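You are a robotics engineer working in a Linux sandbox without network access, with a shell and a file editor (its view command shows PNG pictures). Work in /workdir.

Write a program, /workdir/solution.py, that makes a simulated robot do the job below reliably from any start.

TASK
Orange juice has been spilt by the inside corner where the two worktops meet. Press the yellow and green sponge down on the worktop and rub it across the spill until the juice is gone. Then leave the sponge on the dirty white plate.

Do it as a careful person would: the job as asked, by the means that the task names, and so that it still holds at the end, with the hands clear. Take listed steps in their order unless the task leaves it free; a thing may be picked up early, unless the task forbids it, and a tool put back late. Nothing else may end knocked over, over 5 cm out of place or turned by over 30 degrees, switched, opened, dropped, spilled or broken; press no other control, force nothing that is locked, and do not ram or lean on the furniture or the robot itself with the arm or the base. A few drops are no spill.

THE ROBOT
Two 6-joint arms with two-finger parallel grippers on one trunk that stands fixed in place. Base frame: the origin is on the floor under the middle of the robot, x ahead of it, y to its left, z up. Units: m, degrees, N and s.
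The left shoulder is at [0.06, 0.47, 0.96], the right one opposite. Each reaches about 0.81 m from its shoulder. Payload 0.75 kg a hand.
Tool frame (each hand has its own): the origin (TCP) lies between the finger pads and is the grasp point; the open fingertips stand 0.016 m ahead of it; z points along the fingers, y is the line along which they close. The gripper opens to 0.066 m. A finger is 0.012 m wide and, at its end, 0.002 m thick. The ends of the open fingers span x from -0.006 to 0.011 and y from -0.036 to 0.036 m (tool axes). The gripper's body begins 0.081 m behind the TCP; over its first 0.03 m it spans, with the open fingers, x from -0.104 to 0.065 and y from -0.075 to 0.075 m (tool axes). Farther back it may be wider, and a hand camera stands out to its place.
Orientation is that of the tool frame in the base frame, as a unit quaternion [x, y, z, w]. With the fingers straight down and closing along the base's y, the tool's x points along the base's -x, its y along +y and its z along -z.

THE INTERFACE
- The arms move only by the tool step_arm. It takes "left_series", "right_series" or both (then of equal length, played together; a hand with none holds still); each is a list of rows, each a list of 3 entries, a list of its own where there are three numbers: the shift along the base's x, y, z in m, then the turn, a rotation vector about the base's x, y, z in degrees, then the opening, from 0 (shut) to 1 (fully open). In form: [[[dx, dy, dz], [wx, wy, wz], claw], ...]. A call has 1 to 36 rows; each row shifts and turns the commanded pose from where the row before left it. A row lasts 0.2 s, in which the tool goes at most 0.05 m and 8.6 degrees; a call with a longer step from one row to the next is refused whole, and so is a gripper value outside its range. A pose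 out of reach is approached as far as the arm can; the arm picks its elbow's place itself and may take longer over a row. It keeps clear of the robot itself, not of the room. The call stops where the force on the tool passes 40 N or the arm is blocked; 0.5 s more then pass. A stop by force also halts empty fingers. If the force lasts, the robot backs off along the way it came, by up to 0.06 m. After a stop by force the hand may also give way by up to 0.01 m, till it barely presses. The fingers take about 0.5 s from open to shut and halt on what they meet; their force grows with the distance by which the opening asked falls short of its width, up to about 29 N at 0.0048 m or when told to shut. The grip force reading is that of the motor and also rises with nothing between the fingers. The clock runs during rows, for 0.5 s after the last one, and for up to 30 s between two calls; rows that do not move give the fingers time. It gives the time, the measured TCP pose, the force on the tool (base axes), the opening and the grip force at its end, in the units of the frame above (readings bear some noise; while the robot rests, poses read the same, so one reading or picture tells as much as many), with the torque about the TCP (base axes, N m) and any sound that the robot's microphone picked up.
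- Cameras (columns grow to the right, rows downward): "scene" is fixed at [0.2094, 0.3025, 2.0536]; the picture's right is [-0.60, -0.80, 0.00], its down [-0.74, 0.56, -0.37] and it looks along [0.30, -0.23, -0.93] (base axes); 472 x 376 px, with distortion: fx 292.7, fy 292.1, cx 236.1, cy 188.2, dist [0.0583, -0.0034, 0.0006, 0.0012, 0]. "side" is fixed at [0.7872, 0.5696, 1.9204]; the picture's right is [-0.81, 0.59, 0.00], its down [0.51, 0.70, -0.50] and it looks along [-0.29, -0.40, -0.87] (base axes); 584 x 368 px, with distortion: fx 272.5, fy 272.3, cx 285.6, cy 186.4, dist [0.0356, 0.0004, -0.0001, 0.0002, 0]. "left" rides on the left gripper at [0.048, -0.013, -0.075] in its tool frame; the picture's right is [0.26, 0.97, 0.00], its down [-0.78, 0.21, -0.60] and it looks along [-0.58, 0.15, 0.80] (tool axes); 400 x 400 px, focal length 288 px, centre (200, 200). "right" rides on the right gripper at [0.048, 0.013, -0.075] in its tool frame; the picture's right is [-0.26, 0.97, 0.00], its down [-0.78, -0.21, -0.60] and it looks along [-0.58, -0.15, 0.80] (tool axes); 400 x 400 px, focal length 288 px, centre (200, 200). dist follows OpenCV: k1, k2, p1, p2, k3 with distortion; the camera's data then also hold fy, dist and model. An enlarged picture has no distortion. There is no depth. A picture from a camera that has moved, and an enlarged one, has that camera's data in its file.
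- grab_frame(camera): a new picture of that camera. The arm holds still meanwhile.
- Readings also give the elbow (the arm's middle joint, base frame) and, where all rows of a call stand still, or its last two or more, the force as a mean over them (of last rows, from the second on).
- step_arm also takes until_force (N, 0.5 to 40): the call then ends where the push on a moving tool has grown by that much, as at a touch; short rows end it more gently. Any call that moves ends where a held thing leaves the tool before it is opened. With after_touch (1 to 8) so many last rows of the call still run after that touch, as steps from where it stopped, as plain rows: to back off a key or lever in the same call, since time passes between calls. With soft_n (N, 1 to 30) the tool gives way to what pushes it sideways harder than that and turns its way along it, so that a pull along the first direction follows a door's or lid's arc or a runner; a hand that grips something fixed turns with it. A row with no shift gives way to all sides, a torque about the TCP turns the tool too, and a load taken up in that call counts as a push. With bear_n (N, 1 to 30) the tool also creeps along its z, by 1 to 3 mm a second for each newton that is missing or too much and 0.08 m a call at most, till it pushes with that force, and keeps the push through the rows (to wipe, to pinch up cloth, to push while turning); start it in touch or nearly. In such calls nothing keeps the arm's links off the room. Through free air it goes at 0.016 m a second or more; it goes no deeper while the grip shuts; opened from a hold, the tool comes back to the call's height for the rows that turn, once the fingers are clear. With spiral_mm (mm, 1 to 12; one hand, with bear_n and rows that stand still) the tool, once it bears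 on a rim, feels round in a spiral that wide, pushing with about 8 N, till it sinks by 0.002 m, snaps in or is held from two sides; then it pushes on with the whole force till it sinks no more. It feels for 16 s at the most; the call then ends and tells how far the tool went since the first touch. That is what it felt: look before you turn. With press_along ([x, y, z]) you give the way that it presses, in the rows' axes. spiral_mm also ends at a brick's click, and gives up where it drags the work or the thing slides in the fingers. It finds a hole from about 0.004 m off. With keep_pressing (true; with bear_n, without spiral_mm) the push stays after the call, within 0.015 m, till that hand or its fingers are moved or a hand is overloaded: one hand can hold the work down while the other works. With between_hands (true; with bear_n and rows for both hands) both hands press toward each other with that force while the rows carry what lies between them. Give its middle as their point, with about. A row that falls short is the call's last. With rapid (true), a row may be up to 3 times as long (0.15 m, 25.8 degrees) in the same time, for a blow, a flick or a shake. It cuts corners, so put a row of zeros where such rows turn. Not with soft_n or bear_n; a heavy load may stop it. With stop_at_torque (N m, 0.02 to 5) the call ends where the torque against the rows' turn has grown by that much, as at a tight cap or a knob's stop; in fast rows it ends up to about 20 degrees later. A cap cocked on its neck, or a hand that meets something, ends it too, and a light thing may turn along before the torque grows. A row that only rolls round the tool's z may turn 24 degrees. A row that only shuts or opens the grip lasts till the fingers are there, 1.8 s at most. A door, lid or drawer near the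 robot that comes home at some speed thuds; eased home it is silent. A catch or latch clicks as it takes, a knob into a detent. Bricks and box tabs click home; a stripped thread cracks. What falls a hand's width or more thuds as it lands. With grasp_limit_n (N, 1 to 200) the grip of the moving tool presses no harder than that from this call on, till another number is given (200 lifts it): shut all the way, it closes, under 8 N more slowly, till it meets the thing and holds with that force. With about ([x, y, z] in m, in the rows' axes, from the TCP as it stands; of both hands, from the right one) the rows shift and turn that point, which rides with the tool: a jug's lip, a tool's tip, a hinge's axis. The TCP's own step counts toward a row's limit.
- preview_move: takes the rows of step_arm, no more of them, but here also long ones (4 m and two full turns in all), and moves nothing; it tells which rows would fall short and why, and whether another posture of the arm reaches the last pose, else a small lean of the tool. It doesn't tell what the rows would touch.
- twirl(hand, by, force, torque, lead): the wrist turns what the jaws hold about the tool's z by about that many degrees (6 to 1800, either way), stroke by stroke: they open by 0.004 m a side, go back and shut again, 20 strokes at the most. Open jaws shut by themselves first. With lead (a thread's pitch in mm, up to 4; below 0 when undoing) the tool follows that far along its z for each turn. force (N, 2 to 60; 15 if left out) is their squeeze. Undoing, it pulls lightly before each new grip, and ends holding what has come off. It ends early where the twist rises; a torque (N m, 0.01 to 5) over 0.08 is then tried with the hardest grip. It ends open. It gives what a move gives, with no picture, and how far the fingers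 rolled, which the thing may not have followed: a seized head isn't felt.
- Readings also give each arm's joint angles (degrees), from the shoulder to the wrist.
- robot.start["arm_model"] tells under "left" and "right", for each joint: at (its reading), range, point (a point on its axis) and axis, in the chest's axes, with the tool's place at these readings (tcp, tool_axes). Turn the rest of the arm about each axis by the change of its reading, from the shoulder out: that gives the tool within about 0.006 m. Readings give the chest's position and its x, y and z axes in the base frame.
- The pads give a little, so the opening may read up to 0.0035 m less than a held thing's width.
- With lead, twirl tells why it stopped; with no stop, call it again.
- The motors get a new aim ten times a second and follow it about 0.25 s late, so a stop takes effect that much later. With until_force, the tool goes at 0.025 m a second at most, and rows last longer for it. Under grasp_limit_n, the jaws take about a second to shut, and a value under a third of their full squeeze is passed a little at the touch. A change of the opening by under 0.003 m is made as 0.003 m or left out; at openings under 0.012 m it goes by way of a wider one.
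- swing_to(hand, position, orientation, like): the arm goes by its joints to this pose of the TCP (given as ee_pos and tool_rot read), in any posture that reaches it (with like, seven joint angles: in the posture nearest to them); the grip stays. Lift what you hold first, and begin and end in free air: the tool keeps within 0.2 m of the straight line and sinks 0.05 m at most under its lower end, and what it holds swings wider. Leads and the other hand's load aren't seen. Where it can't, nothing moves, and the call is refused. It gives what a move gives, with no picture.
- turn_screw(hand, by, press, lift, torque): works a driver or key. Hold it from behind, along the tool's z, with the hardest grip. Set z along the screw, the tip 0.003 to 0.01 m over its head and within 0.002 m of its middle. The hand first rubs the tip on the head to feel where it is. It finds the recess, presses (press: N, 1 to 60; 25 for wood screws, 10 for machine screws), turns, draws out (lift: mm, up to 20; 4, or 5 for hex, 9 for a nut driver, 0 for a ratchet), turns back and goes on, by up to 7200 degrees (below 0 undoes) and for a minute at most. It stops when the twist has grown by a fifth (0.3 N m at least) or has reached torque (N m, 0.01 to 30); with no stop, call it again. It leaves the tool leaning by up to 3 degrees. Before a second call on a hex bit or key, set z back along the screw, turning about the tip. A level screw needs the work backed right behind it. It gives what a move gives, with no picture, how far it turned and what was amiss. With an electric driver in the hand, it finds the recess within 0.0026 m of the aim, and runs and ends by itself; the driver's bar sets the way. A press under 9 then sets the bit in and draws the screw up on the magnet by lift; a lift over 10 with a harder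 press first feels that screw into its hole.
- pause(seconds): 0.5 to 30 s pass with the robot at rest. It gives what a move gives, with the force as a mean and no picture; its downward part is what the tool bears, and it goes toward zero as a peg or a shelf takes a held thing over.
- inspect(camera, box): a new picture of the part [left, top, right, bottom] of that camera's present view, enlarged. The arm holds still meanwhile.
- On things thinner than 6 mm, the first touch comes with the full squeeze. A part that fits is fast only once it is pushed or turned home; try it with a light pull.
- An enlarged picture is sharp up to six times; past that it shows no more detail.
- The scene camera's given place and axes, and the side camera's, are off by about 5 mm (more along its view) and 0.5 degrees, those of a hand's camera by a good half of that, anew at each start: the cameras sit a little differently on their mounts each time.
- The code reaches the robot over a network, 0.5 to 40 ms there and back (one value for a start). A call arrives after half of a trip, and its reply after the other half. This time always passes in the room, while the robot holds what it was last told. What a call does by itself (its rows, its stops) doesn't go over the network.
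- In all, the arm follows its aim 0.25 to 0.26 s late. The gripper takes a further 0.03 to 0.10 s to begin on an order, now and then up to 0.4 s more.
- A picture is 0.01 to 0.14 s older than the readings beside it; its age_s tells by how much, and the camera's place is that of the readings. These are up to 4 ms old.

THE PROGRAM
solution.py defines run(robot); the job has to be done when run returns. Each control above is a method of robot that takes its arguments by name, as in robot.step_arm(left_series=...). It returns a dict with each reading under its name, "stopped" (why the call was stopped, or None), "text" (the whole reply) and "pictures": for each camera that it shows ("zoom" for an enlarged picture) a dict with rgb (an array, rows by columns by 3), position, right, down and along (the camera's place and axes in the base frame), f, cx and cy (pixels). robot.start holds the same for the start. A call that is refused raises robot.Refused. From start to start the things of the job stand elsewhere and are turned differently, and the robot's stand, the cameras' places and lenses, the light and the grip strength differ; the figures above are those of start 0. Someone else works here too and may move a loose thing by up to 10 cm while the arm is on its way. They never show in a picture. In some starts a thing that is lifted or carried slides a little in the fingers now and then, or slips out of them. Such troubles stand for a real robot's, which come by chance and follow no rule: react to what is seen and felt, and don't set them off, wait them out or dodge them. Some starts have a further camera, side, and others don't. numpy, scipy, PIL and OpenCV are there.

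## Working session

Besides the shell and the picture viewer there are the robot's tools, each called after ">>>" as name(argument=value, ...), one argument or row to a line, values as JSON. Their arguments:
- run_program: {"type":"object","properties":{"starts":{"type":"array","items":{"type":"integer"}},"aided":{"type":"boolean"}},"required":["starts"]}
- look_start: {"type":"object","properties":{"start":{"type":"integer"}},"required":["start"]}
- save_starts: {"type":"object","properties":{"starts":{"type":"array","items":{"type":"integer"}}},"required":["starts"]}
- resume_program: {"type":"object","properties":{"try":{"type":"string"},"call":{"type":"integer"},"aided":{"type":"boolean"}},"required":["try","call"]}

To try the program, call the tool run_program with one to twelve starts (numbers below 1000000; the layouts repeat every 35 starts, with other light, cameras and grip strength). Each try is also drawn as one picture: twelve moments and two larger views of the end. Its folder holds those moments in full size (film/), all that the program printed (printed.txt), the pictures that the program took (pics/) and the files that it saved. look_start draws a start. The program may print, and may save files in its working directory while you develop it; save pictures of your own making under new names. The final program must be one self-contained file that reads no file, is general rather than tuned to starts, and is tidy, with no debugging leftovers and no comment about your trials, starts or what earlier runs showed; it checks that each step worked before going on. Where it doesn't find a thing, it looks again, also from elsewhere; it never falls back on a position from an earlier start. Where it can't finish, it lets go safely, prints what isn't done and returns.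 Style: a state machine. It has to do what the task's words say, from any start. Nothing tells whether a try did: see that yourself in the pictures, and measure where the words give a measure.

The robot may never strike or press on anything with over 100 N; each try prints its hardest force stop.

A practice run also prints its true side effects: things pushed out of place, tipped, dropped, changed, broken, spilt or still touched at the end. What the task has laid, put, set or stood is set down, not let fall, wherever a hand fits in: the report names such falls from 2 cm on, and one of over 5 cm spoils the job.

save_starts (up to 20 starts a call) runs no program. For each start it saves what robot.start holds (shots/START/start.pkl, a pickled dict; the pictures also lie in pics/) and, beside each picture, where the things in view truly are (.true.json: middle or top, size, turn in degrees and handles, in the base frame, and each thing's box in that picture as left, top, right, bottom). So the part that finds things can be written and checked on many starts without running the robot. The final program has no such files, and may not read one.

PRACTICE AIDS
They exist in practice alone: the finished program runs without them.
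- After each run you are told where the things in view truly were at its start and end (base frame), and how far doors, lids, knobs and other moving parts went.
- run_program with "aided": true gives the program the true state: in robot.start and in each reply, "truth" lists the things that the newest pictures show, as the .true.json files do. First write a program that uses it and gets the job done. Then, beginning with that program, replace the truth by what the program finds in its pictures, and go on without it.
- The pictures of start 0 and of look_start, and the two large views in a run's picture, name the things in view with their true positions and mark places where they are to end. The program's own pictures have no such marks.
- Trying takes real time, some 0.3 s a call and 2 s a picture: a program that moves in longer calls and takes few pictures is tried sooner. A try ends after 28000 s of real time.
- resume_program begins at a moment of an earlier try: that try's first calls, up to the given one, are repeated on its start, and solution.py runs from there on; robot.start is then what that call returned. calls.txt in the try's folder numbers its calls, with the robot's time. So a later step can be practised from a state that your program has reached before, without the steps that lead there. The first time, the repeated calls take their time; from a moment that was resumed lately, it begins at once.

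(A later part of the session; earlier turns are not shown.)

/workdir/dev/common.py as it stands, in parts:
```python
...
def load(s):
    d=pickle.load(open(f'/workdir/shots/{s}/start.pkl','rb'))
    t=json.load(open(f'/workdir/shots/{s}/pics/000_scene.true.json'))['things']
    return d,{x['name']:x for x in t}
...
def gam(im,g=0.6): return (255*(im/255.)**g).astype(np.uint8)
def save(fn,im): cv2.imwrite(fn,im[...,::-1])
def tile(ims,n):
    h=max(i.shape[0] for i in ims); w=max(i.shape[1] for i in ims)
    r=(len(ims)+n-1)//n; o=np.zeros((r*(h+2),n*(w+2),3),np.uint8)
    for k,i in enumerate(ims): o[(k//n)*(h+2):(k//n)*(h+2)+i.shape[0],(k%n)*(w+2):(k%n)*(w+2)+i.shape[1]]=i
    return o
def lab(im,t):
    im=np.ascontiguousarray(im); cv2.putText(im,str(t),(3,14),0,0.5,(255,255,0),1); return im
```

View /workdir/dev/o_scene.png

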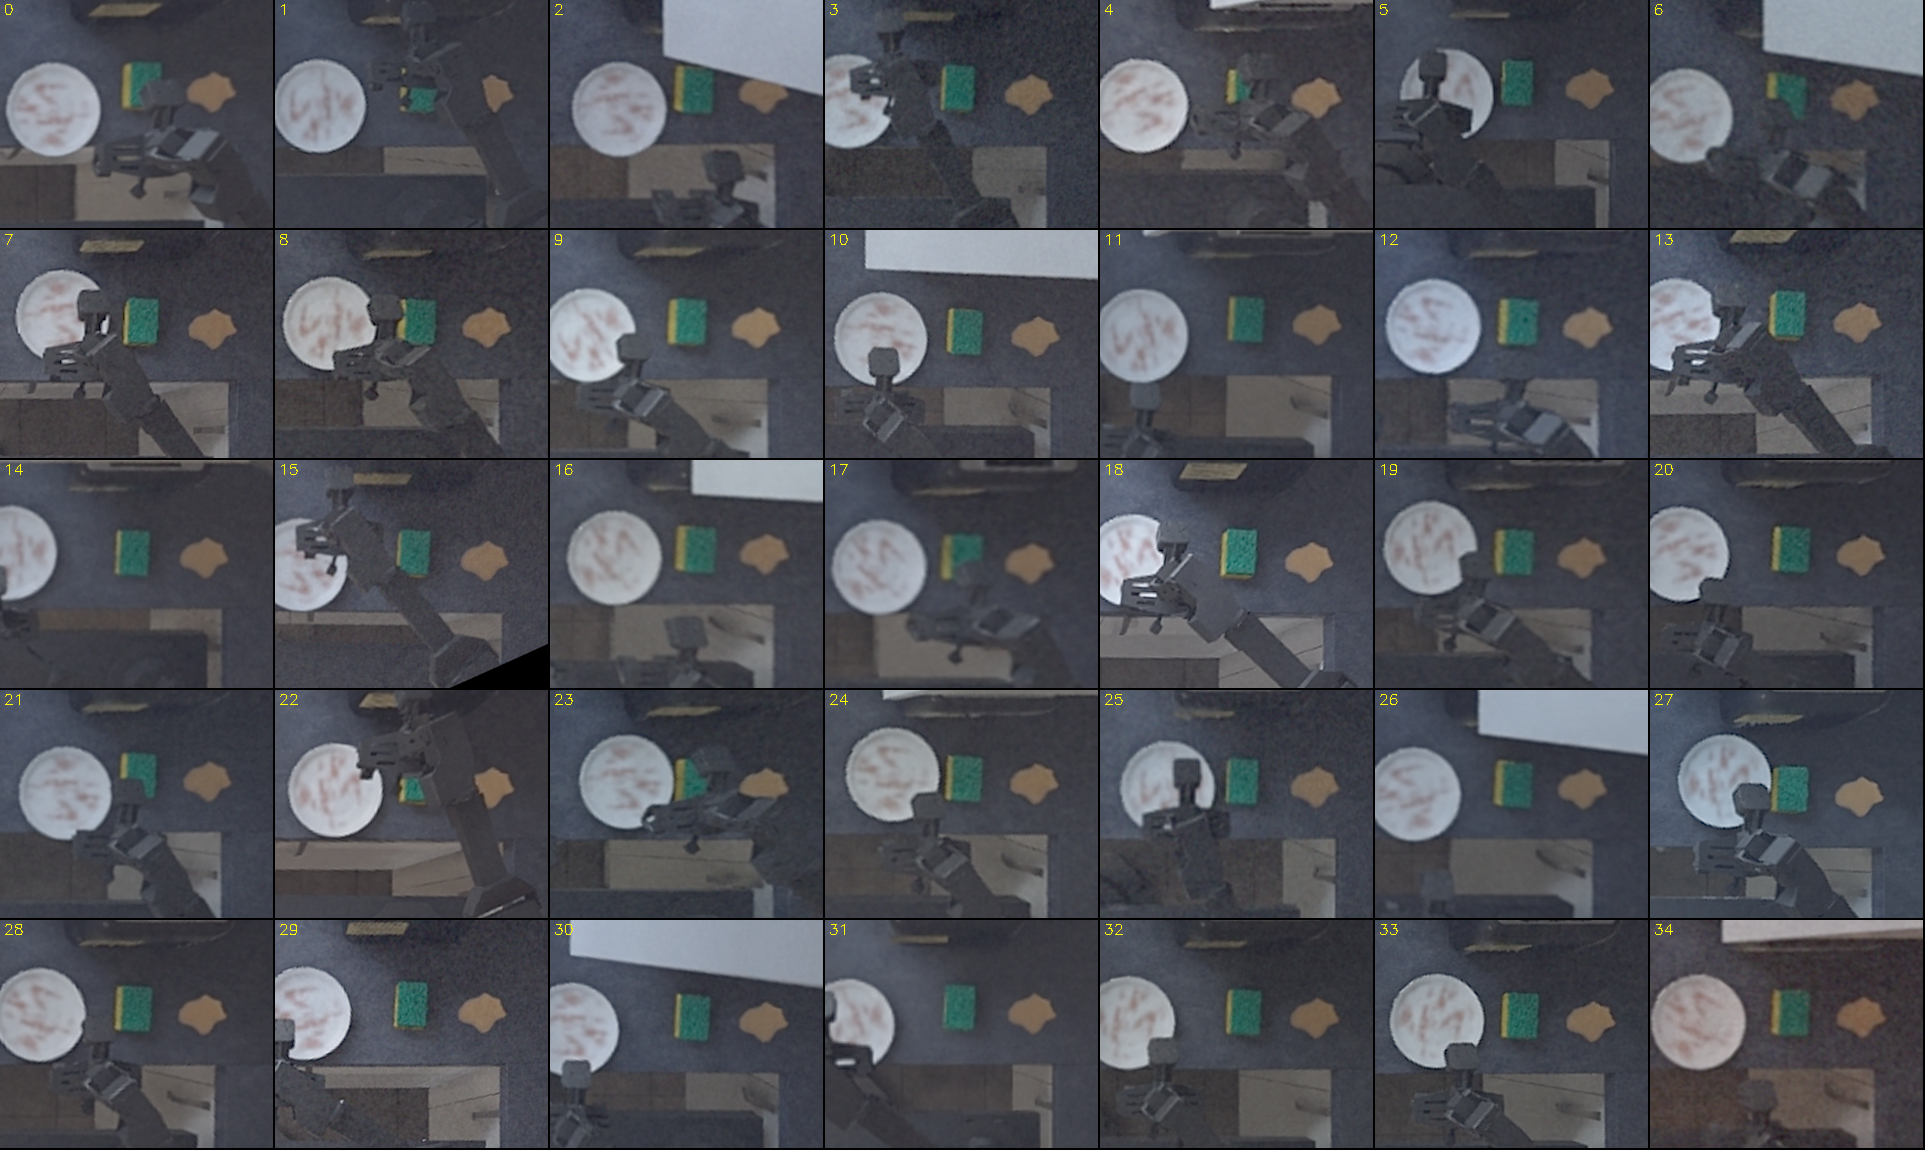

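View /workdir/dev/o_side.png

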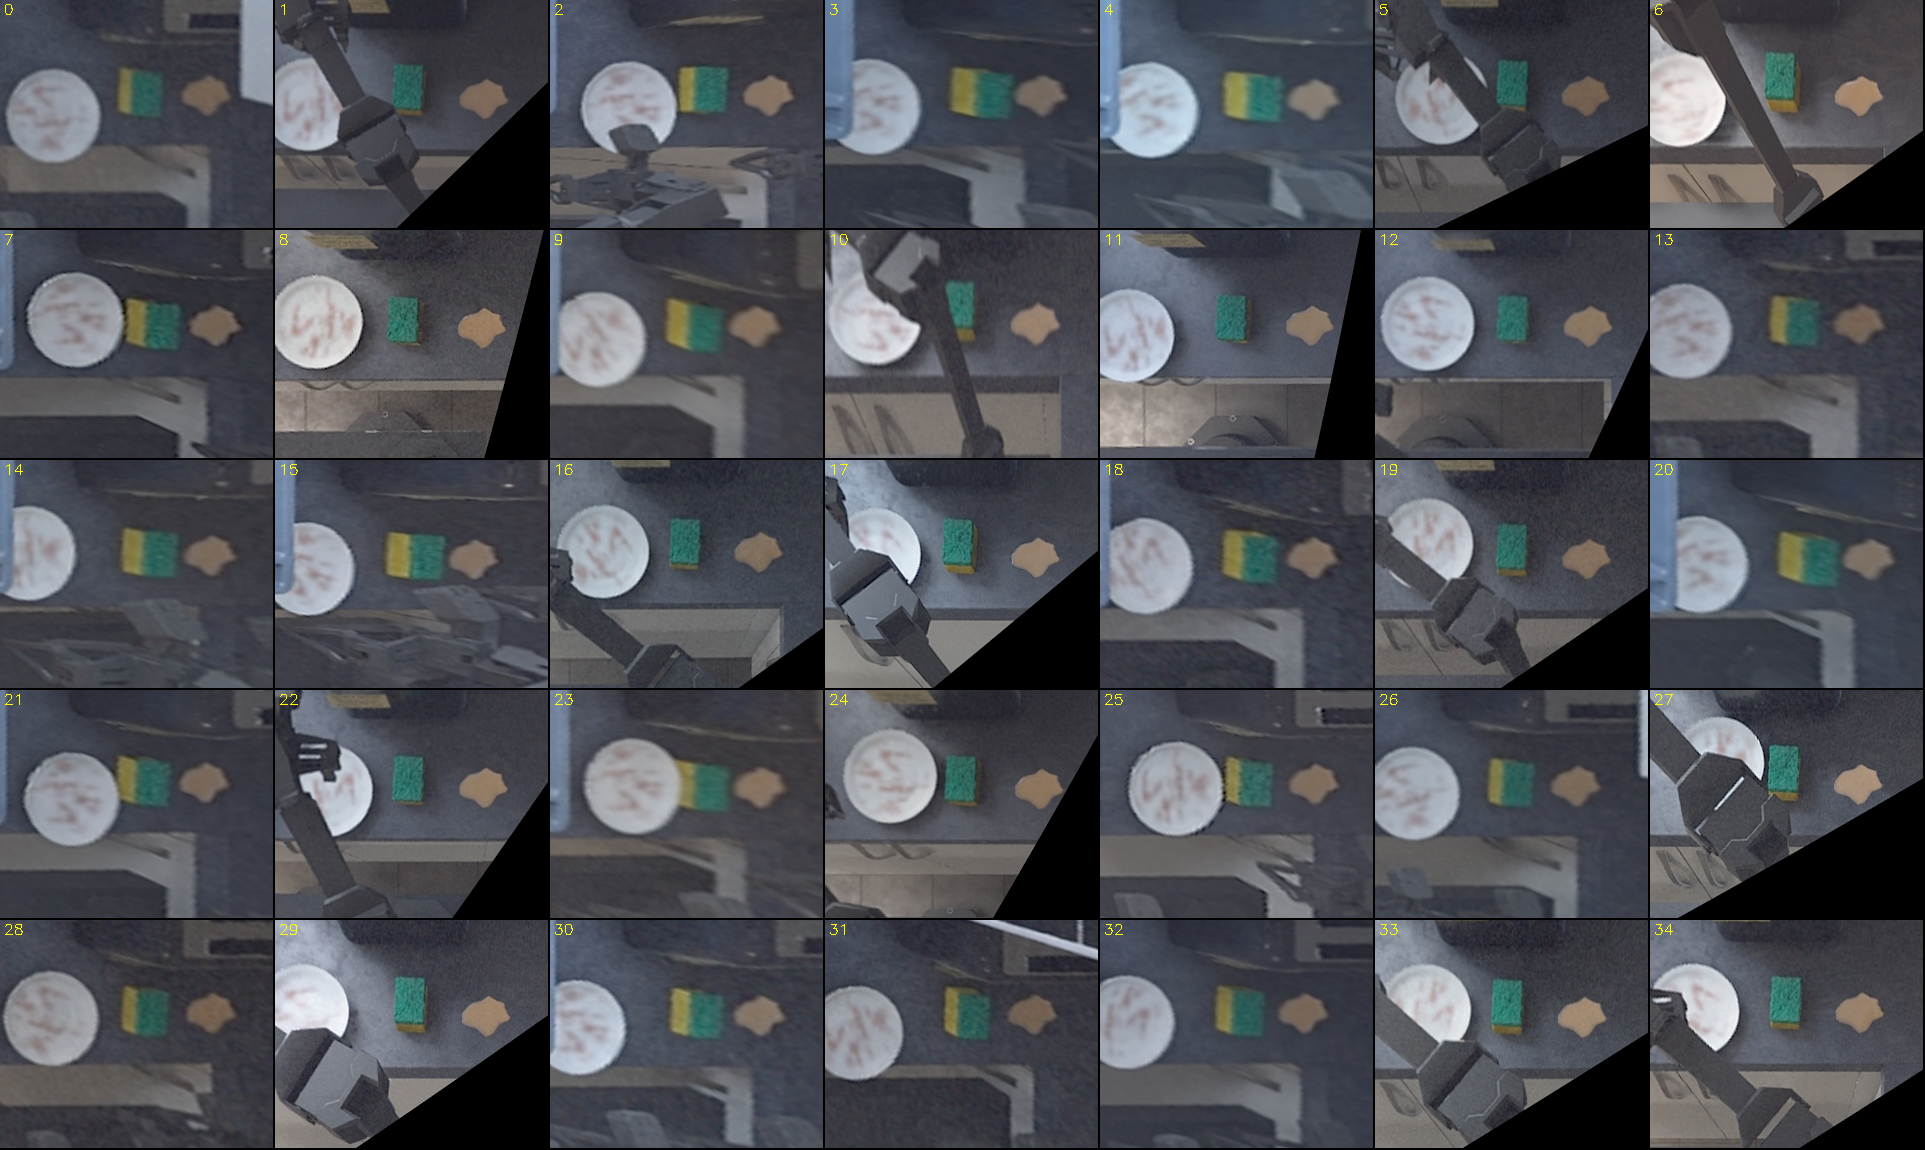

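```bash
cd /workdir/dev; cat > v2.py <<'E'
from common import *
ims=[]
for s in (0,1,3,7,15,22,25,27,34):
    d,t=load(s); ims.append(lab(gam(d['pictures']['right']['rgb']),s))
save('a.png',tile(ims,3))
ims=[]
for s in (1,5,6,22,25,33):
    d,t=load(s); ims.append(lab(gam(d['pictures']['side']['rgb']),s))
for s in (1,5,22):
    d,t=load(s); ims.append(lab(gam(d['pictures']['scene']['rgb']),s))
save('b.png',tile(ims,3))
for s in range(35):
    d,t=load(s); print(s,[(k,p['rgb'].shape[:2],p['f'],np.round(p['position'],2).tolist()) for k,p in d['pictures'].items() if k in('scene','side')], d['pictures']['right']['f'], d['pictures']['right'].get('dist'))
E
python3 v2.py
```

```text
0 [('scene', (376, 472), 292.7, [0.21, 0.3, 2.05]), ('side', (368, 584), 272.5, [0.79, 0.57, 1.92])] 288.5 None
1 [('scene', (376, 472), 247.5, [0.28, 0.16, 2.12]), ('side', (368, 584), 445.8, [-0.2, -0.66, 2.15])] 288.5 None
2 [('scene', (376, 472), 274.5, [0.71, 0.3, 2.07]), ('side', (368, 584), 445.4, [0.4, 1.04, 2.05])] 288.5 None
3 [('scene', (376, 472), 288.6, [0.25, -0.17, 2.11]), ('side', (368, 584), 362.2, [0.69, 0.89, 1.57])] 288.5 None
4 [('scene', (376, 472), 237.5, [0.44, 0.3, 2.09]), ('side', (368, 584), 340.6, [0.6, 0.91, 1.63])] 288.5 None
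5 [('scene', (376, 472), 218.7, [0.38, -0.25, 2.09]), ('side', (368, 584), 497.3, [-0.3, -0.41, 2.18])] 288.5 None
6 [('scene', (376, 472), 267.5, [0.57, 0.33, 2.07]), ('side', (368, 584), 497.3, [-0.56, -0.77, 1.75])] 288.5 None
7 [('scene', (376, 472), 285.5, [0.21, -0.04, 2.08]), ('side', (368, 584), 307.5, [0.79, 0.83, 1.68])] 288.5 None
8 [('scene', (376, 472), 291.2, [0.36, 0.21, 2.11]), ('side', (368, 584), 283.5, [0.22, -0.81, 1.75])] 288.5 None
9 [('scene', (376, 472), 303.4, [0.35, 0.28, 2.08]), ('side', (368, 584), 324.9, [0.9, 0.82, 1.62])] 288.5 None
10 [('scene', (376, 472), 298.7, [0.56, 0.09, 2.12]), ('side', (368, 584), 497.3, [-0.87, -0.66, 2.11])] 288.5 None
11 [('scene', (376, 472), 265.3, [0.55, 0.07, 2.12]), ('side', (368, 584), 286.7, [0.29, -0.78, 1.73])] 288.5 None
12 [('scene', (376, 472), 237.4, [0.43, 0.32, 2.08]), ('side', (368, 584), 256.8, [0.3, -0.55, 1.93])] 288.5 None
13 [('scene', (376, 472), 284.1, [0.1, 0.06, 2.05]), ('side', (368, 584), 284.4, [0.77, 0.68, 1.82])] 288.5 None
14 [('scene', (376, 472), 241.3, [0.44, -0.14, 2.11]), ('side', (368, 584), 328.8, [0.59, 0.88, 1.66])] 288.5 None
15 [('scene', (376, 472), 317.7, [0.14, -0.14, 2.08]), ('side', (368, 584), 497.3, [0.57, 1.26, 1.74])] 288.5 None
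16 [('scene', (376, 472), 257.7, [0.64, 0.38, 2.06]), ('side', (368, 584), 299.9, [0.04, -0.43, 1.91])] 288.5 None
17 [('scene', (376, 472), 233.5, [0.47, 0.4, 2.06]), ('side', (368, 584), 497.3, [-0.31, -0.78, 1.9])] 288.5 None
18 [('scene', (376, 472), 285.2, [0.06, 0.04, 2.03]), ('side', (368, 584), 315.5, [0.89, 0.8, 1.66])] 288.5 None
19 [('scene', (376, 472), 232.4, [0.41, 0.36, 2.07]), ('side', (368, 584), 462.2, [-0.27, -0.56, 2.13])] 288.5 None
20 [('scene', (376, 472), 239.6, [0.43, 0.22, 2.11]), ('side', (368, 584), 342.8, [0.82, 0.88, 1.57])] 288.5 None
21 [('scene', (376, 472), 290.9, [0.4, 0.13, 2.12]), ('side', (368, 584), 308.2, [0.81, 0.83, 1.68])] 288.5 None
22 [('scene', (376, 472), 281.6, [0.09, 0.04, 2.08]), ('side', (368, 584), 282.3, [0.15, -0.6, 1.91])] 288.5 None
23 [('scene', (376, 472), 289.7, [0.3, 0.41, 2.05]), ('side', (368, 584), 336.3, [0.72, 0.9, 1.62])] 288.5 None
24 [('scene', (376, 472), 233.7, [0.56, 0.15, 2.12]), ('side', (368, 584), 307.6, [0.17, -0.74, 1.72])] 288.5 None
25 [('scene', (376, 472), 222.9, [0.43, -0.32, 2.09]), ('side', (368, 584), 291.3, [0.84, 0.65, 1.84])] 288.5 None
26 [('scene', (376, 472), 260.0, [0.65, 0.29, 2.07]), ('side', (368, 584), 385.4, [0.81, 0.91, 2.11])] 288.5 None
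27 [('scene', (376, 472), 303.4, [0.28, 0.15, 2.12]), ('side', (368, 584), 434.5, [-0.21, -0.55, 1.71])] 288.5 None
28 [('scene', (376, 472), 255.9, [0.47, 0.17, 2.11]), ('side', (368, 584), 287.8, [0.86, 0.64, 1.85])] 288.5 None
29 [('scene', (376, 472), 303.5, [0.18, -0.15, 2.06]), ('side', (368, 584), 402.6, [-0.13, -0.58, 1.68])] 288.5 None
30 [('scene', (376, 472), 276.2, [0.57, -0.0, 2.11]), ('side', (368, 584), 296.6, [0.74, 0.8, 1.72])] 288.5 None
31 [('scene', (376, 472), 216.0, [0.35, -0.34, 2.06]), ('side', (368, 584), 316.1, [0.93, 0.58, 1.82])] 288.5 None
32 [('scene', (376, 472), 291.0, [0.41, -0.01, 2.12]), ('side', (368, 584), 416.6, [0.93, 1.0, 1.98])] 288.5 None
33 [('scene', (376, 472), 305.8, [0.42, 0.16, 2.11]), ('side', (368, 584), 390.3, [-0.13, -0.52, 1.73])] 288.5 None
34 [('scene', (376, 472), 260.0, [0.59, 0.19, 2.11]), ('side', (368, 584), 334.9, [-0.05, -0.46, 1.84])] 288.5 None
```

View /workdir/dev/a.png

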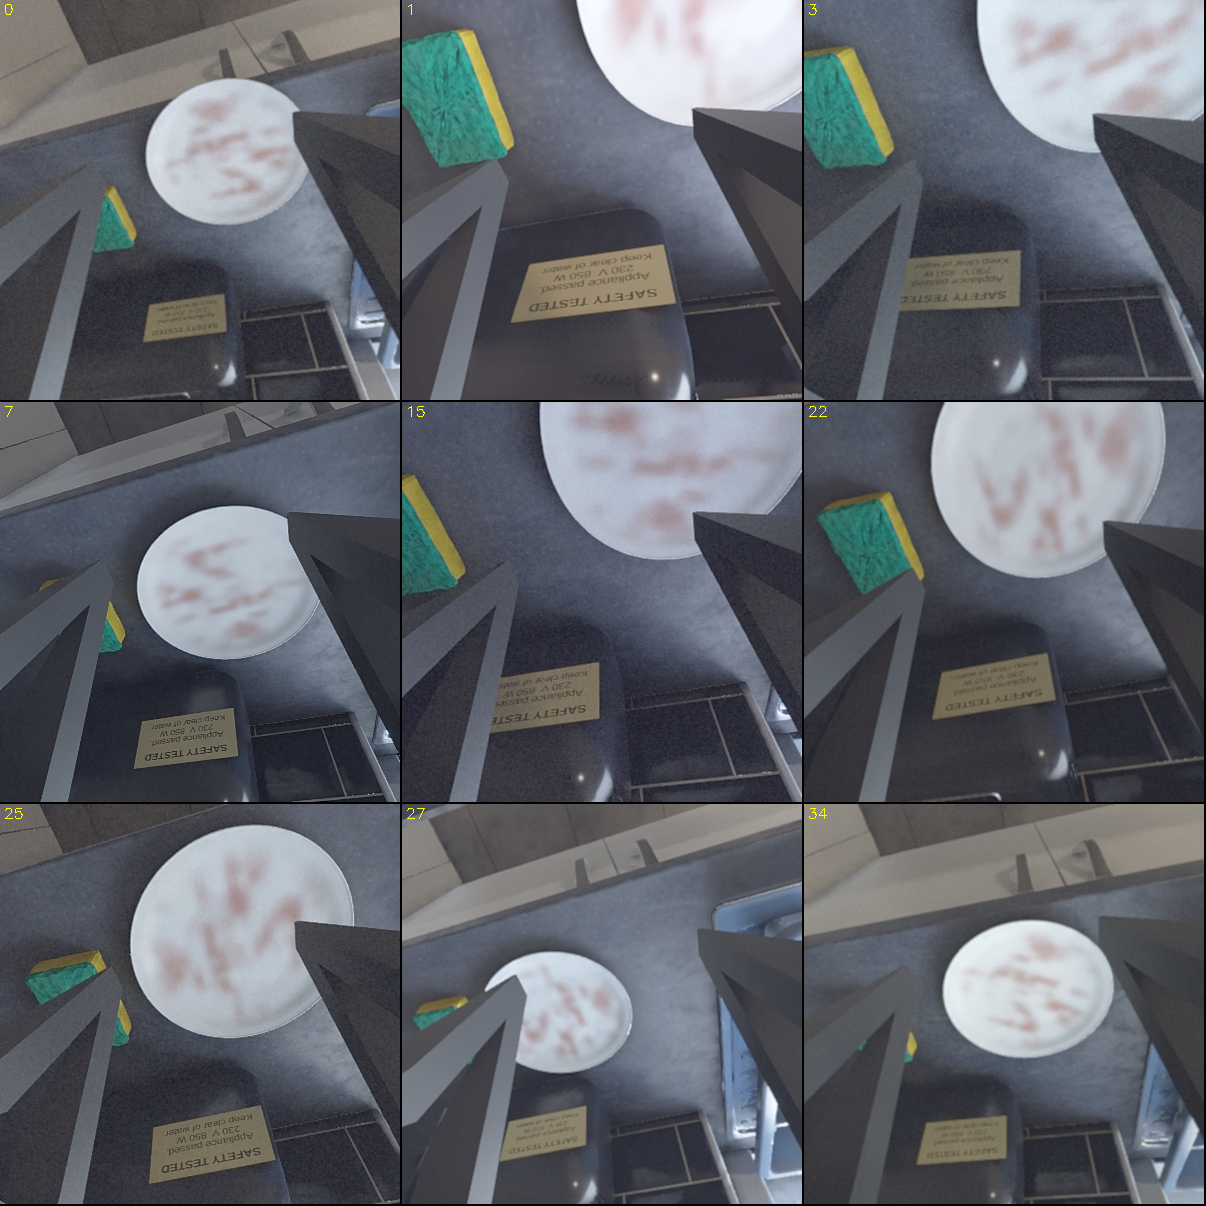

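View /workdir/dev/b.png

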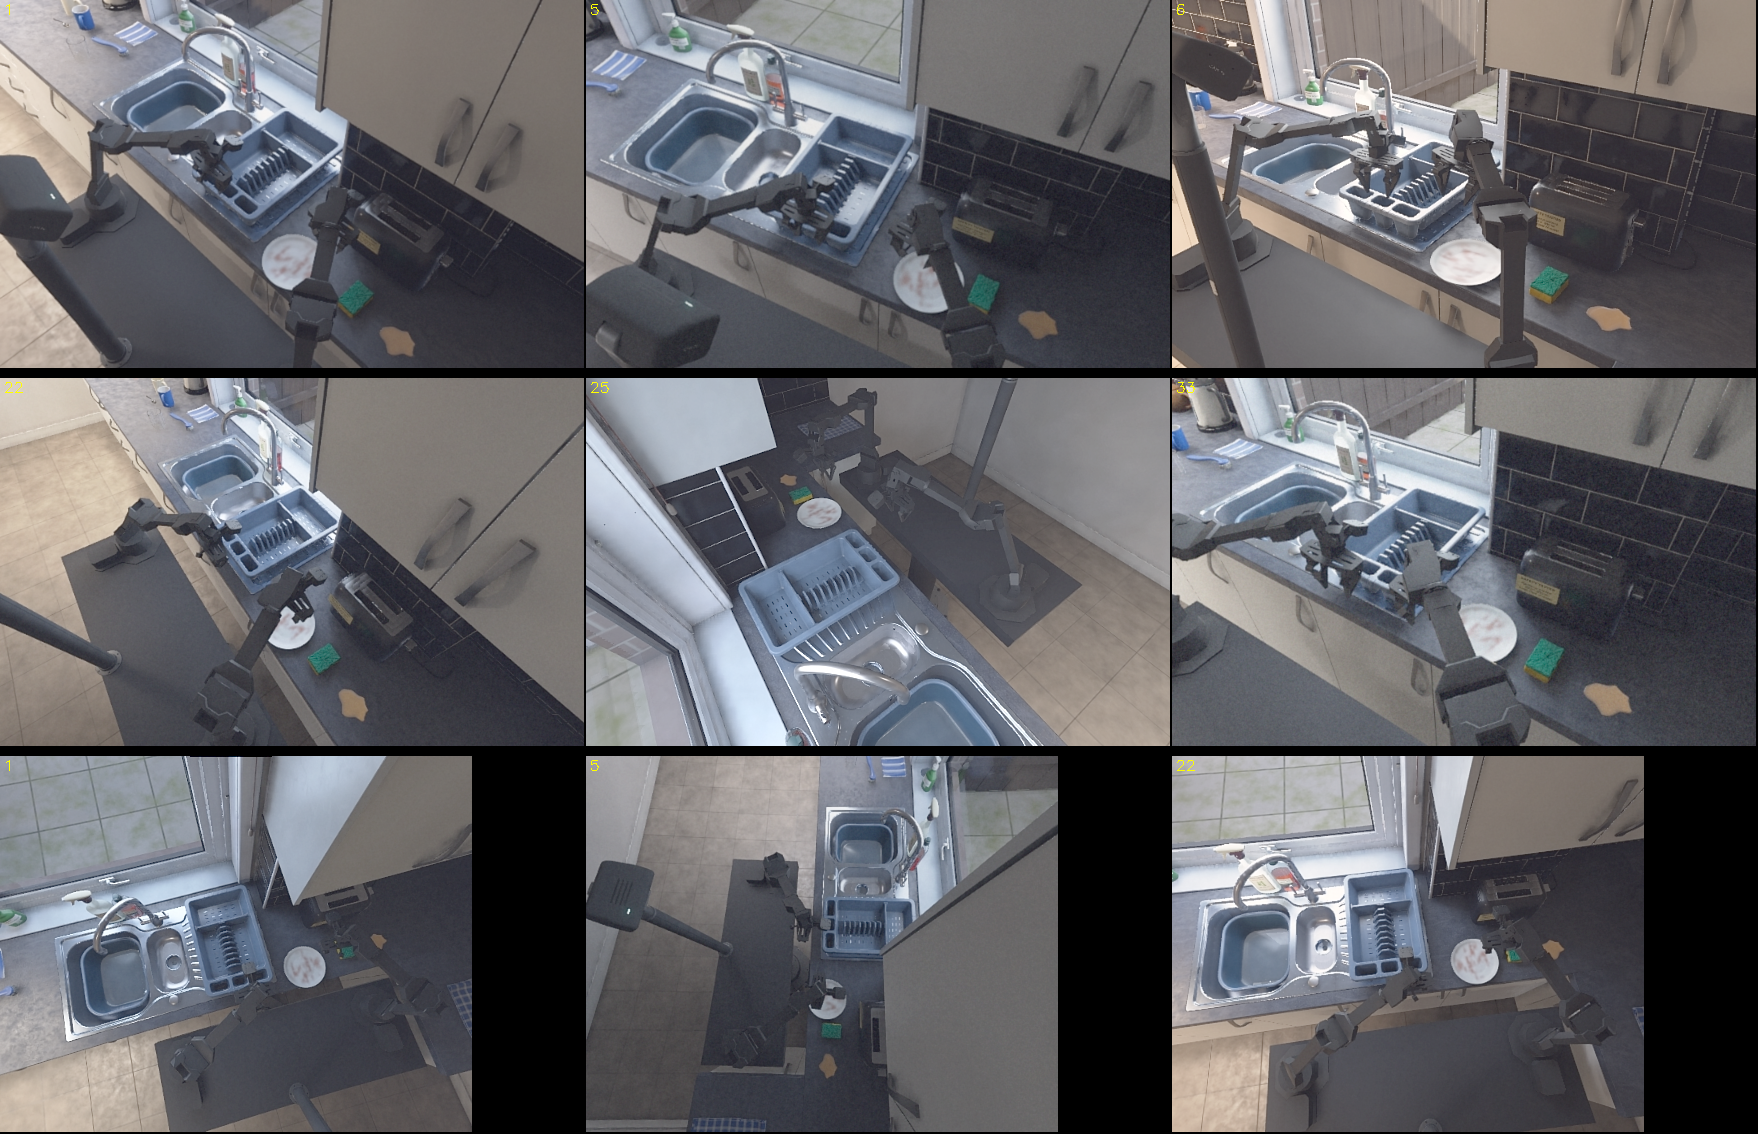

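```bash
cd /workdir; cat > dev/lib.py <<'E'
import numpy as np, pickle, cv2
from scipy.spatial.transform import Rotation as Rot
np.set_printoptions(precision=4, suppress=True, linewidth=200)
DOWN=Rot.from_quat([0,1,0,0])
def ori(yaw=0,lean=0):
    return Rot.from_euler('z',yaw,degrees=True)*Rot.from_euler('y',-lean,degrees=True)*DOWN
class Arm:
    def __init__(s,robot):
        s.r=robot; s.last=robot.start; s.claw=1.0; s.log=[]
    @property
    def pos(s): return np.array(s.last['right_ee_pos'])
    @property
    def rot(s): return Rot.from_quat(s.last['right_tool_rot'])
    def show(s,tag):
        l=s.last
        print(tag,'t',l['time'],'p',s.pos,'rv',np.round((s.rot*DOWN.inv()).as_rotvec(degrees=True),1),'F',l['right_force'],'T',l['right_ft_torque'],'gap',l['right_finger_gap'],'gf',l['right_gripper_force'],'stop',l['stopped'])
    def rows(s,rows,tag='',**k):
        s.last=s.r.step_arm(right_series=rows,**k); s.show(tag); return s.last
    def shift(s,d,w=(0,0,0),v=0.025,tag='',hold=0,**k):
        d=np.array(d,float); w=np.array(w,float)
        n=int(max(1,np.ceil(np.linalg.norm(d)/v),np.ceil(np.linalg.norm(w)/6)))
        return s.rows([[(d/n).tolist(),(w/n).tolist(),s.claw]]*n+[[[0,0,0],[0,0,0],s.claw]]*hold,tag or f'shift {d}',**k)
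    def goto(s,p,R,n=2,**k):
        for i in range(n):
            s.shift(np.array(p)-s.pos,(R*s.rot.inv()).as_rotvec(degrees=True),tag=f'goto {np.array(p)}',**k)
    def pic(s,cam,tag,box=None):
        r=s.r.grab_frame(camera=cam) if box is None else s.r.inspect(camera=cam,box=[int(b) for b in box])
        p=r['pictures']['zoom' if box is not None else cam]
        s.log.append(dict(tag=tag,cam=cam,pic=p,truth=r.get('truth'),pos=s.pos,rot=s.rot.as_quat(),last={k:v for k,v in s.last.items() if k not in('pictures','truth')}))
        pickle.dump(s.log,open('log.pkl','wb'))
        return r,p
def proj(p,P):
    P=np.asarray(P,float)-np.asarray(p['position'])
    x=P@np.asarray(p['right']); y=P@np.asarray(p['down']); z=P@np.asarray(p['along'])
    x=x/z;y=y/z
    if p.get('dist') is not None:
        k1,k2,p1,p2,k3=p['dist']; r=x*x+y*y; g=1+k1*r+k2*r*r+k3*r**3
        x,y=x*g+2*p1*x*y+p2*(r+2*x*x), y*g+p1*(r+2*y*y)+2*p2*x*y
    return np.stack([p['f']*x+p['cx'],p.get('fy',p['f'])*y+p['cy']],-1)
def boxat(p,P,r):
    u=proj(p,P); h=r*p['f']/np.linalg.norm(np.array(P)-p['position']); H,W=p['rgb'].shape[:2]
    return [max(0,u[0]-h),max(0,u[1]-h),min(W,u[0]+h),min(H,u[1]+h)]
def thing(r,name):
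    t=r['truth']; t=t['things'] if isinstance(t,dict) else t
    return [x for x in t if name in x['name']][0]
E
cat > dev/e1.py <<'E'
def run(robot):
    a=Arm(robot); st=robot.start
    print(type(st['truth']))
    c=np.array(thing(st,'sponge')['centre'])
    a.show('start')
    r=a.shift([0,0,0]); print(r['text']); print(r.keys(), r['pictures'].keys())
    a.shift([0,0,0.02]); a.shift([0,0,0]); a.shift([0.02,0,0]);a.shift([0,-0.02,0])
    a.goto([c[0]-0.10,c[1],1.12],ori(0,0),n=3)
    a.pic('right','hi')
    r,p=a.pic('side','gripper',boxat(st['pictures']['side'],a.pos+[0,0,0.08],0.2)); print(r['text']); print({k:(v.shape if k=='rgb' else v) for k,v in p.items()})
    a.pic('scene','gripper',boxat(st['pictures']['scene'],a.pos+[0,0,0.08],0.2))
    a.goto([c[0]-0.02,c[1],1.03],ori(0,15),n=3)
    a.pic('right','mid')
    a.pic('side','gripper',boxat(st['pictures']['side'],a.pos+[0,0,0.08],0.2))
    a.goto([c[0]-0.005,c[1],0.975],ori(0,15),n=3)
    a.pic('right','low')
    a.pic('right','lowz',[50,20,350,320])
    a.pic('side','gripper',boxat(st['pictures']['side'],a.pos+[0,0,0.08],0.2))
    for d in (0.002,0.002,0.002,-0.002,-0.002,-0.002,-0.002): a.shift([0,d,0])
    for d in (0.002,0.002,0.002,-0.002,-0.002,-0.002,-0.002): a.shift([0,0,d])
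E
cat dev/lib.py dev/e1.py > solution.py
```

```text
(no output)
```

>>> run_program(
  starts=[2],
  aided=true,
)

```text
start 2: the program ran to its end; ended at 22 s after 36 calls; force stops 0; side effects: none; picture: runs/003_start2/film.png
truly, at the start (base frame, m): scouring sponge middle [0.47, -0.41, 0.916]; side plate middle [0.43, -0.246, 0.91], turned 91.0 degrees; dish rack middle [0.654, 0.131, 0.943], turned -90.0 degrees; toaster middle [0.682, -0.395, 0.993], turned -90.0 degrees
truly, at the end (base frame, m): scouring sponge middle [0.47, -0.41, 0.916]; side plate middle [0.43, -0.246, 0.91], turned 91.0 degrees; toaster middle [0.682, -0.395, 0.993], turned -90.0 degrees; toaster cord middle [0.771, -0.634, 0.91]; dish rack middle [0.654, 0.131, 0.943], turned -90.0 degrees
truly, parts that move: toaster lever slides from 0 (shut) to 56 (open) mm: -0 at the start, -0 to -0 on the way, -0 at the end
9 gf 0.1 stop None
goto [ 0.465 -0.41   0.975] t 11.5 p [ 0.4662 -0.4113  0.974 ] rv [ -0.3 -14.9  -0.1] F [1.8, -0.6, 6.2] T [0.02, 0.31, -0.01] gap 0.0659 gf 0.0 stop None
goto [ 0.465 -0.41   0.975] t 12.2 p [ 0.4656 -0.4104  0.9732] rv [ -0.1 -14.8   0.1] F [3.8, -0.1, 5.6] T [-0.12, 0.23, -0.01] gap 0.0659 gf 0.1 stop None
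shift [0.    0.002 0.   ] t 13.0 p [ 0.4653 -0.4089  0.9729] rv [ -0.1 -14.7   0.3] F [3.3, -0.8, 4.3] T [-0.08, 0.26, 0.02] gap 0.0659 gf 0.0 stop None
shift [0.    0.002 0.   ] t 13.7 p [ 0.4648 -0.4064  0.9726] rv [  0.  -14.7   0.3] F [0.1, -1.5, 3.8] T [0.03, 0.2, 0.0] gap 0.0659 gf 0.1 stop None
shift [0.    0.002 0.   ] t 14.4 p [ 0.4648 -0.405   0.9726] rv [  0.  -14.7   0.3] F [0.5, -0.3, 3.8] T [0.04, 0.22, -0.01] gap 0.0659 gf 0.1 stop None
shift [ 0.    -0.002  0.   ] t 15.1 p [ 0.4647 -0.405   0.9725] rv [  0.  -14.7   0.3] F [-2.6, -0.3, 1.0] T [0.02, -0.05, -0.04] gap 0.0659 gf 0.1 stop None
shift [ 0.    -0.002  0.   ] t 15.8 p [ 0.4647 -0.4065  0.9724] rv [  0.  -14.7   0.3] F [-1.0, 1.9, 3.2] T [-0.08, 0.31, 0.01] gap 0.0659 gf 0.0 stop None
shift [ 0.    -0.002  0.   ] t 16.5 p [ 0.4653 -0.4091  0.9723] rv [  0.  -14.7   0.3] F [2.0, 1.5, 5.1] T [-0.13, 0.34, -0.01] gap 0.0659 gf 0.1 stop None
shift [ 0.    -0.002  0.   ] t 17.2 p [ 0.4654 -0.4116  0.972 ] rv [  0.  -14.7   0.2] F [1.2, 1.5, 2.5] T [-0.09, 0.08, 0.01] gap 0.0659 gf 0.1 stop None
shift [0.    0.    0.002] t 17.9 p [ 0.4654 -0.4118  0.9719] rv [  0.  -14.6   0.2] F [-3.6, 0.9, -0.6] T [-0.06, -0.22, 0.03] gap 0.0659 gf 0.0 stop None
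shift [0.    0.    0.002] t 18.6 p [ 0.464  -0.412   0.9714] rv [ -0.1 -14.3   0.2] F [-5.5, 0.5, -4.2] T [-0.03, -0.3, 0.02] gap 0.0659 gf 0.1 stop None
shift [0.    0.    0.002] t 19.3 p [ 0.4633 -0.4121  0.9717] rv [ -0.1 -13.9   0.3] F [-8.4, -0.2, -5.6] T [-0.03, -0.33, 0.02] gap 0.0659 gf 0.0 stop None
shift [ 0.     0.    -0.002] t 20.0 p [ 0.4634 -0.4122  0.9719] rv [ -0.1 -13.9   0.3] F [-4.8, 0.3, -0.4] T [-0.09, 0.29, 0.0] gap 0.0659 gf 0.1 stop None
shift [ 0.     0.    -0.002] t 20.7 p [ 0.4642 -0.4119  0.9721] rv [ -0.2 -14.2   0.2] F [1.9, 1.0, 3.3] T [-0.09, 0.33, -0.02] gap 0.0659 gf 0.1 stop None
shift [ 0.     0.    -0.002] t 21.4 p [ 0.4653 -0.4118  0.9719] rv [ -0.1 -14.5   0.2] F [5.9, 1.6, 5.5] T [-0.13, 0.36, -0.02] gap 0.0659 gf 0.1 stop None
shift [ 0.     0.    -0.002] t 22.1 p [ 0.4653 -0.4118  0.9707] rv [ -0.1 -14.7   0.2] F [4.1, 1.6, 5.2] T [-0.12, 0.33, -0.07] gap 0.0659 gf 0.1 stop None
```

```bash
cd /workdir/runs/003_start2; ls . pics | head -60; head -70 printed.txt | cut -c1-260; cat > /workdir/dev/vl.py <<'E'
import sys; sys.path.insert(0,'/workdir/dev')
from common import *
L=pickle.load(open(sys.argv[1]+'/log.pkl','rb'))
idx=[int(i) for i in sys.argv[3:]] or range(len(L))
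save('/workdir/dev/a.png',tile([lab(gam(L[i]['pic']['rgb']),f"{i} {L[i]['tag']}") for i in idx],int(sys.argv[2])))
E
python3 /workdir/dev/vl.py . 3
```

```text
.:
calls.txt
film
film.png
log.pkl
pics
printed.txt
solution.py

pics:
000_left.json
000_left.png
000_right.json
000_right.png
000_scene.json
000_scene.png
000_side.json
000_side.png
010_right.json
010_right.png
011_zoom.json
011_zoom.png
012_zoom.json
012_zoom.png
016_right.json
016_right.png
017_zoom.json
017_zoom.png
022_right.json
022_right.png
023_zoom.json
023_zoom.png
024_zoom.json
024_zoom.png
<class 'list'>
start t 0.0 p [ 0.3313 -0.2557  1.1167] rv [-0.3  0.3  0. ] F [0.0, -0.5, 0.5] T [-0.01, 0.0, -0.02] gap 0.0659 gf 0.1 stop None
shift [0. 0. 0.] t 0.7 p [ 0.3314 -0.2557  1.1167] rv [-0.3  0.3  0. ] F [-1.0, 0.4, -0.8] T [-0.01, -0.06, -0.02] gap 0.0659 gf 0.0 stop None
time: 0.7
left_ee_pos: [0.2841, 0.0587, 1.0768]
left_tool_rot: [0.001, 1.0, 0.005, -0.003]
left_force: [5.5, -10.0, 6.1]
left_mean force: [3.9, -7.33, 5.04]
left_ft_torque: [0.34, 0.05, -0.01]
left_finger_gap: 0.0659
left_gripper_force: 0.0
left_joint angles: [61.4, 24.5, 0.0, 52.3, 0.1, 103.8, 61.3]
left_elbow: [0.1449, 0.3131, 1.2081]
right_ee_pos: [0.3314, -0.2557, 1.1167]
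right_tool_rot: [0.0, 1.0, -0.003, -0.003]
right_force: [-1.0, 0.4, -0.8]
right_mean force: [-0.13, 0.36, -0.37]
right_ft_torque: [-0.01, -0.06, -0.02]
right_finger_gap: 0.0659
right_gripper_force: 0.0
right_joint angles: [38.4, -1.3, 0.0, 80.7, 0.0, 101.2, 38.3]
right_elbow: [0.1021, -0.437, 1.2609]
right joints allow a turn about the tool's z of: [130.0, -210.0]
chest position: [-0.0001, -0.0001, 0.9599]
chest axes: [[1.0, 0.0, 0.0], [0.0, 1.0, 0.0], [0.0, 0.0, 1.0]]
dict_keys(['stopped', 'text', 'time', 'left_ee_pos', 'left_tool_rot', 'left_force', 'left_mean force', 'left_ft_torque', 'left_finger_gap', 'left_gripper_force', 'left_joint angles', 'left_elbow', 'right_ee_pos', 'right_tool_rot', 'right_force', 'right_mean fo
shift [0.   0.   0.02] t 1.4 p [ 0.3306 -0.2562  1.1373] rv [-0.2  0.1  0. ] F [-12.5, -7.0, -10.4] T [0.16, -0.2, -0.08] gap 0.0659 gf 0.1 stop None
shift [0. 0. 0.] t 2.1 p [ 0.3309 -0.2561  1.1379] rv [-0.2  0.1  0. ] F [-11.8, -7.4, -10.9] T [0.19, -0.26, -0.05] gap 0.0659 gf 0.0 stop None
shift [0.02 0.   0.  ] t 2.9 p [ 0.3505 -0.2562  1.1378] rv [-0.2  0.1  0. ] F [-12.9, -8.2, -12.4] T [0.17, -0.24, -0.06] gap 0.0659 gf 0.1 stop None
shift [ 0.   -0.02  0.  ] t 3.6 p [ 0.3548 -0.2719  1.1309] rv [-1.   1.3  0. ] F [14.1, 10.4, 10.4] T [-0.2, 0.23, -0.05] gap 0.0659 gf 0.1 stop None
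goto [ 0.37 -0.41  1.12] t 5.3 p [ 0.3685 -0.4125  1.1226] rv [ 0.6  0.2 -0.2] F [14.5, 3.0, 10.0] T [-0.14, 0.33, -0.03] gap 0.0659 gf 0.1 stop None
goto [ 0.37 -0.41  1.12] t 6.0 p [ 0.3701 -0.412   1.1209] rv [ 0.3 -0.3  0. ] F [12.8, 1.2, 9.2] T [0.01, 0.3, 0.01] gap 0.0659 gf 0.2 stop None
goto [ 0.37 -0.41  1.12] t 6.7 p [ 0.3698 -0.4096  1.1206] rv [ 0.1 -0.5  0.1] F [10.5, 1.0, 6.8] T [0.04, 0.08, 0.04] gap 0.0659 gf 0.0 stop None
3.54 times; it has an f, cx and cy of its own
{'position': array([0.3976, 1.0401, 2.0463]), 'right': array([-0.9899, -0.1416,  0.    ]), 'down': array([-0.1016,  0.7106, -0.6962]), 'along': array([ 0.0985, -0.6892, -0.7179]), 'f': 1575.4, 'cx': 64.9, 'cy': 617.0, 'age_s': 0.054, 'rgb': (372, 584, 3)}
goto [ 0.45 -0.41  1.03] t 8.2 p [ 0.4461 -0.4093  1.0373] rv [  0.3 -15.7   0.1] F [1.2, 0.4, 6.0] T [0.05, 0.24, -0.06] gap 0.0659 gf 0.1 stop None
goto [ 0.45 -0.41  1.03] t 9.0 p [ 0.4491 -0.4097  1.0285] rv [  0.  -15.1   0.1] F [-1.3, 0.5, 3.8] T [0.05, 0.34, -0.05] gap 0.0659 gf 0.1 stop None
goto [ 0.45 -0.41  1.03] t 9.7 p [ 0.4496 -0.4096  1.0278] rv [  0.  -15.1   0.1] F [-8.4, -0.4, -2.1] T [0.13, -0.25, -0.03] gap 0.0659 gf 0.1 stop None
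goto [ 0.465 -0.41   0.975] t 10.8 p [ 0.4654 -0.41    0.9792] rv [  0.1 -14.9  -0.2] F [1.7, 1.0, 6.4] T [0.02, 0.33, -0.03] gap 0.0659 gf 0.1 stop None
goto [ 0.465 -0.41   0.975] t 11.5 p [ 0.4662 -0.4113  0.974 ] rv [ -0.3 -14.9  -0.1] F [1.8, -0.6, 6.2] T [0.02, 0.31, -0.01] gap 0.0659 gf 0.0 stop None
goto [ 0.465 -0.41   0.975] t 12.2 p [ 0.4656 -0.4104  0.9732] rv [ -0.1 -14.8   0.1] F [3.8, -0.1, 5.6] T [-0.12, 0.23, -0.01] gap 0.0659 gf 0.1 stop None
shift [0.    0.002 0.   ] t 13.0 p [ 0.4653 -0.4089  0.9729] rv [ -0.1 -14.7   0.3] F [3.3, -0.8, 4.3] T [-0.08, 0.26, 0.02] gap 0.0659 gf 0.0 stop None
shift [0.    0.002 0.   ] t 13.7 p [ 0.4648 -0.4064  0.9726] rv [  0.  -14.7   0.3] F [0.1, -1.5, 3.8] T [0.03, 0.2, 0.0] gap 0.0659 gf 0.1 stop None
shift [0.    0.002 0.   ] t 14.4 p [ 0.4648 -0.405   0.9726] rv [  0.  -14.7   0.3] F [0.5, -0.3, 3.8] T [0.04, 0.22, -0.01] gap 0.0659 gf 0.1 stop None
shift [ 0.    -0.002  0.   ] t 15.1 p [ 0.4647 -0.405   0.9725] rv [  0.  -14.7   0.3] F [-2.6, -0.3, 1.0] T [0.02, -0.05, -0.04] gap 0.0659 gf 0.1 stop None
shift [ 0.    -0.002  0.   ] t 15.8 p [ 0.4647 -0.4065  0.9724] rv [  0.  -14.7   0.3] F [-1.0, 1.9, 3.2] T [-0.08, 0.31, 0.01] gap 0.0659 gf 0.0 stop None
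shift [ 0.    -0.002  0.   ] t 16.5 p [ 0.4653 -0.4091  0.9723] rv [  0.  -14.7   0.3] F [2.0, 1.5, 5.1] T [-0.13, 0.34, -0.01] gap 0.0659 gf 0.1 stop None
shift [ 0.    -0.002  0.   ] t 17.2 p [ 0.4654 -0.4116  0.972 ] rv [  0.  -14.7   0.2] F [1.2, 1.5, 2.5] T [-0.09, 0.08, 0.01] gap 0.0659 gf 0.1 stop None
shift [0.    0.    0.002] t 17.9 p [ 0.4654 -0.4118  0.9719] rv [  0.  -14.6   0.2] F [-3.6, 0.9, -0.6] T [-0.06, -0.22, 0.03] gap 0.0659 gf 0.0 stop None
shift [0.    0.    0.002] t 18.6 p [ 0.464  -0.412   0.9714] rv [ -0.1 -14.3   0.2] F [-5.5, 0.5, -4.2] T [-0.03, -0.3, 0.02] gap 0.0659 gf 0.1 stop None
shift [0.    0.    0.002] t 19.3 p [ 0.4633 -0.4121  0.9717] rv [ -0.1 -13.9   0.3] F [-8.4, -0.2, -5.6] T [-0.03, -0.33, 0.02] gap 0.0659 gf 0.0 stop None
shift [ 0.     0.    -0.002] t 20.0 p [ 0.4634 -0.4122  0.9719] rv [ -0.1 -13.9   0.3] F [-4.8, 0.3, -0.4] T [-0.09, 0.29, 0.0] gap 0.0659 gf 0.1 stop None
shift [ 0.     0.    -0.002] t 20.7 p [ 0.4642 -0.4119  0.9721] rv [ -0.2 -14.2   0.2] F [1.9, 1.0, 3.3] T [-0.09, 0.33, -0.02] gap 0.0659 gf 0.1 stop None
shift [ 0.     0.    -0.002] t 21.4 p [ 0.4653 -0.4118  0.9719] rv [ -0.1 -14.5   0.2] F [5.9, 1.6, 5.5] T [-0.13, 0.36, -0.02] gap 0.0659 gf 0.1 stop None
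shift [ 0.     0.    -0.002] t 22.1 p [ 0.4653 -0.4118  0.9707] rv [ -0.1 -14.7   0.2] F [4.1, 1.6, 5.2] T [-0.12, 0.33, -0.07] gap 0.0659 gf 0.1 stop None
```

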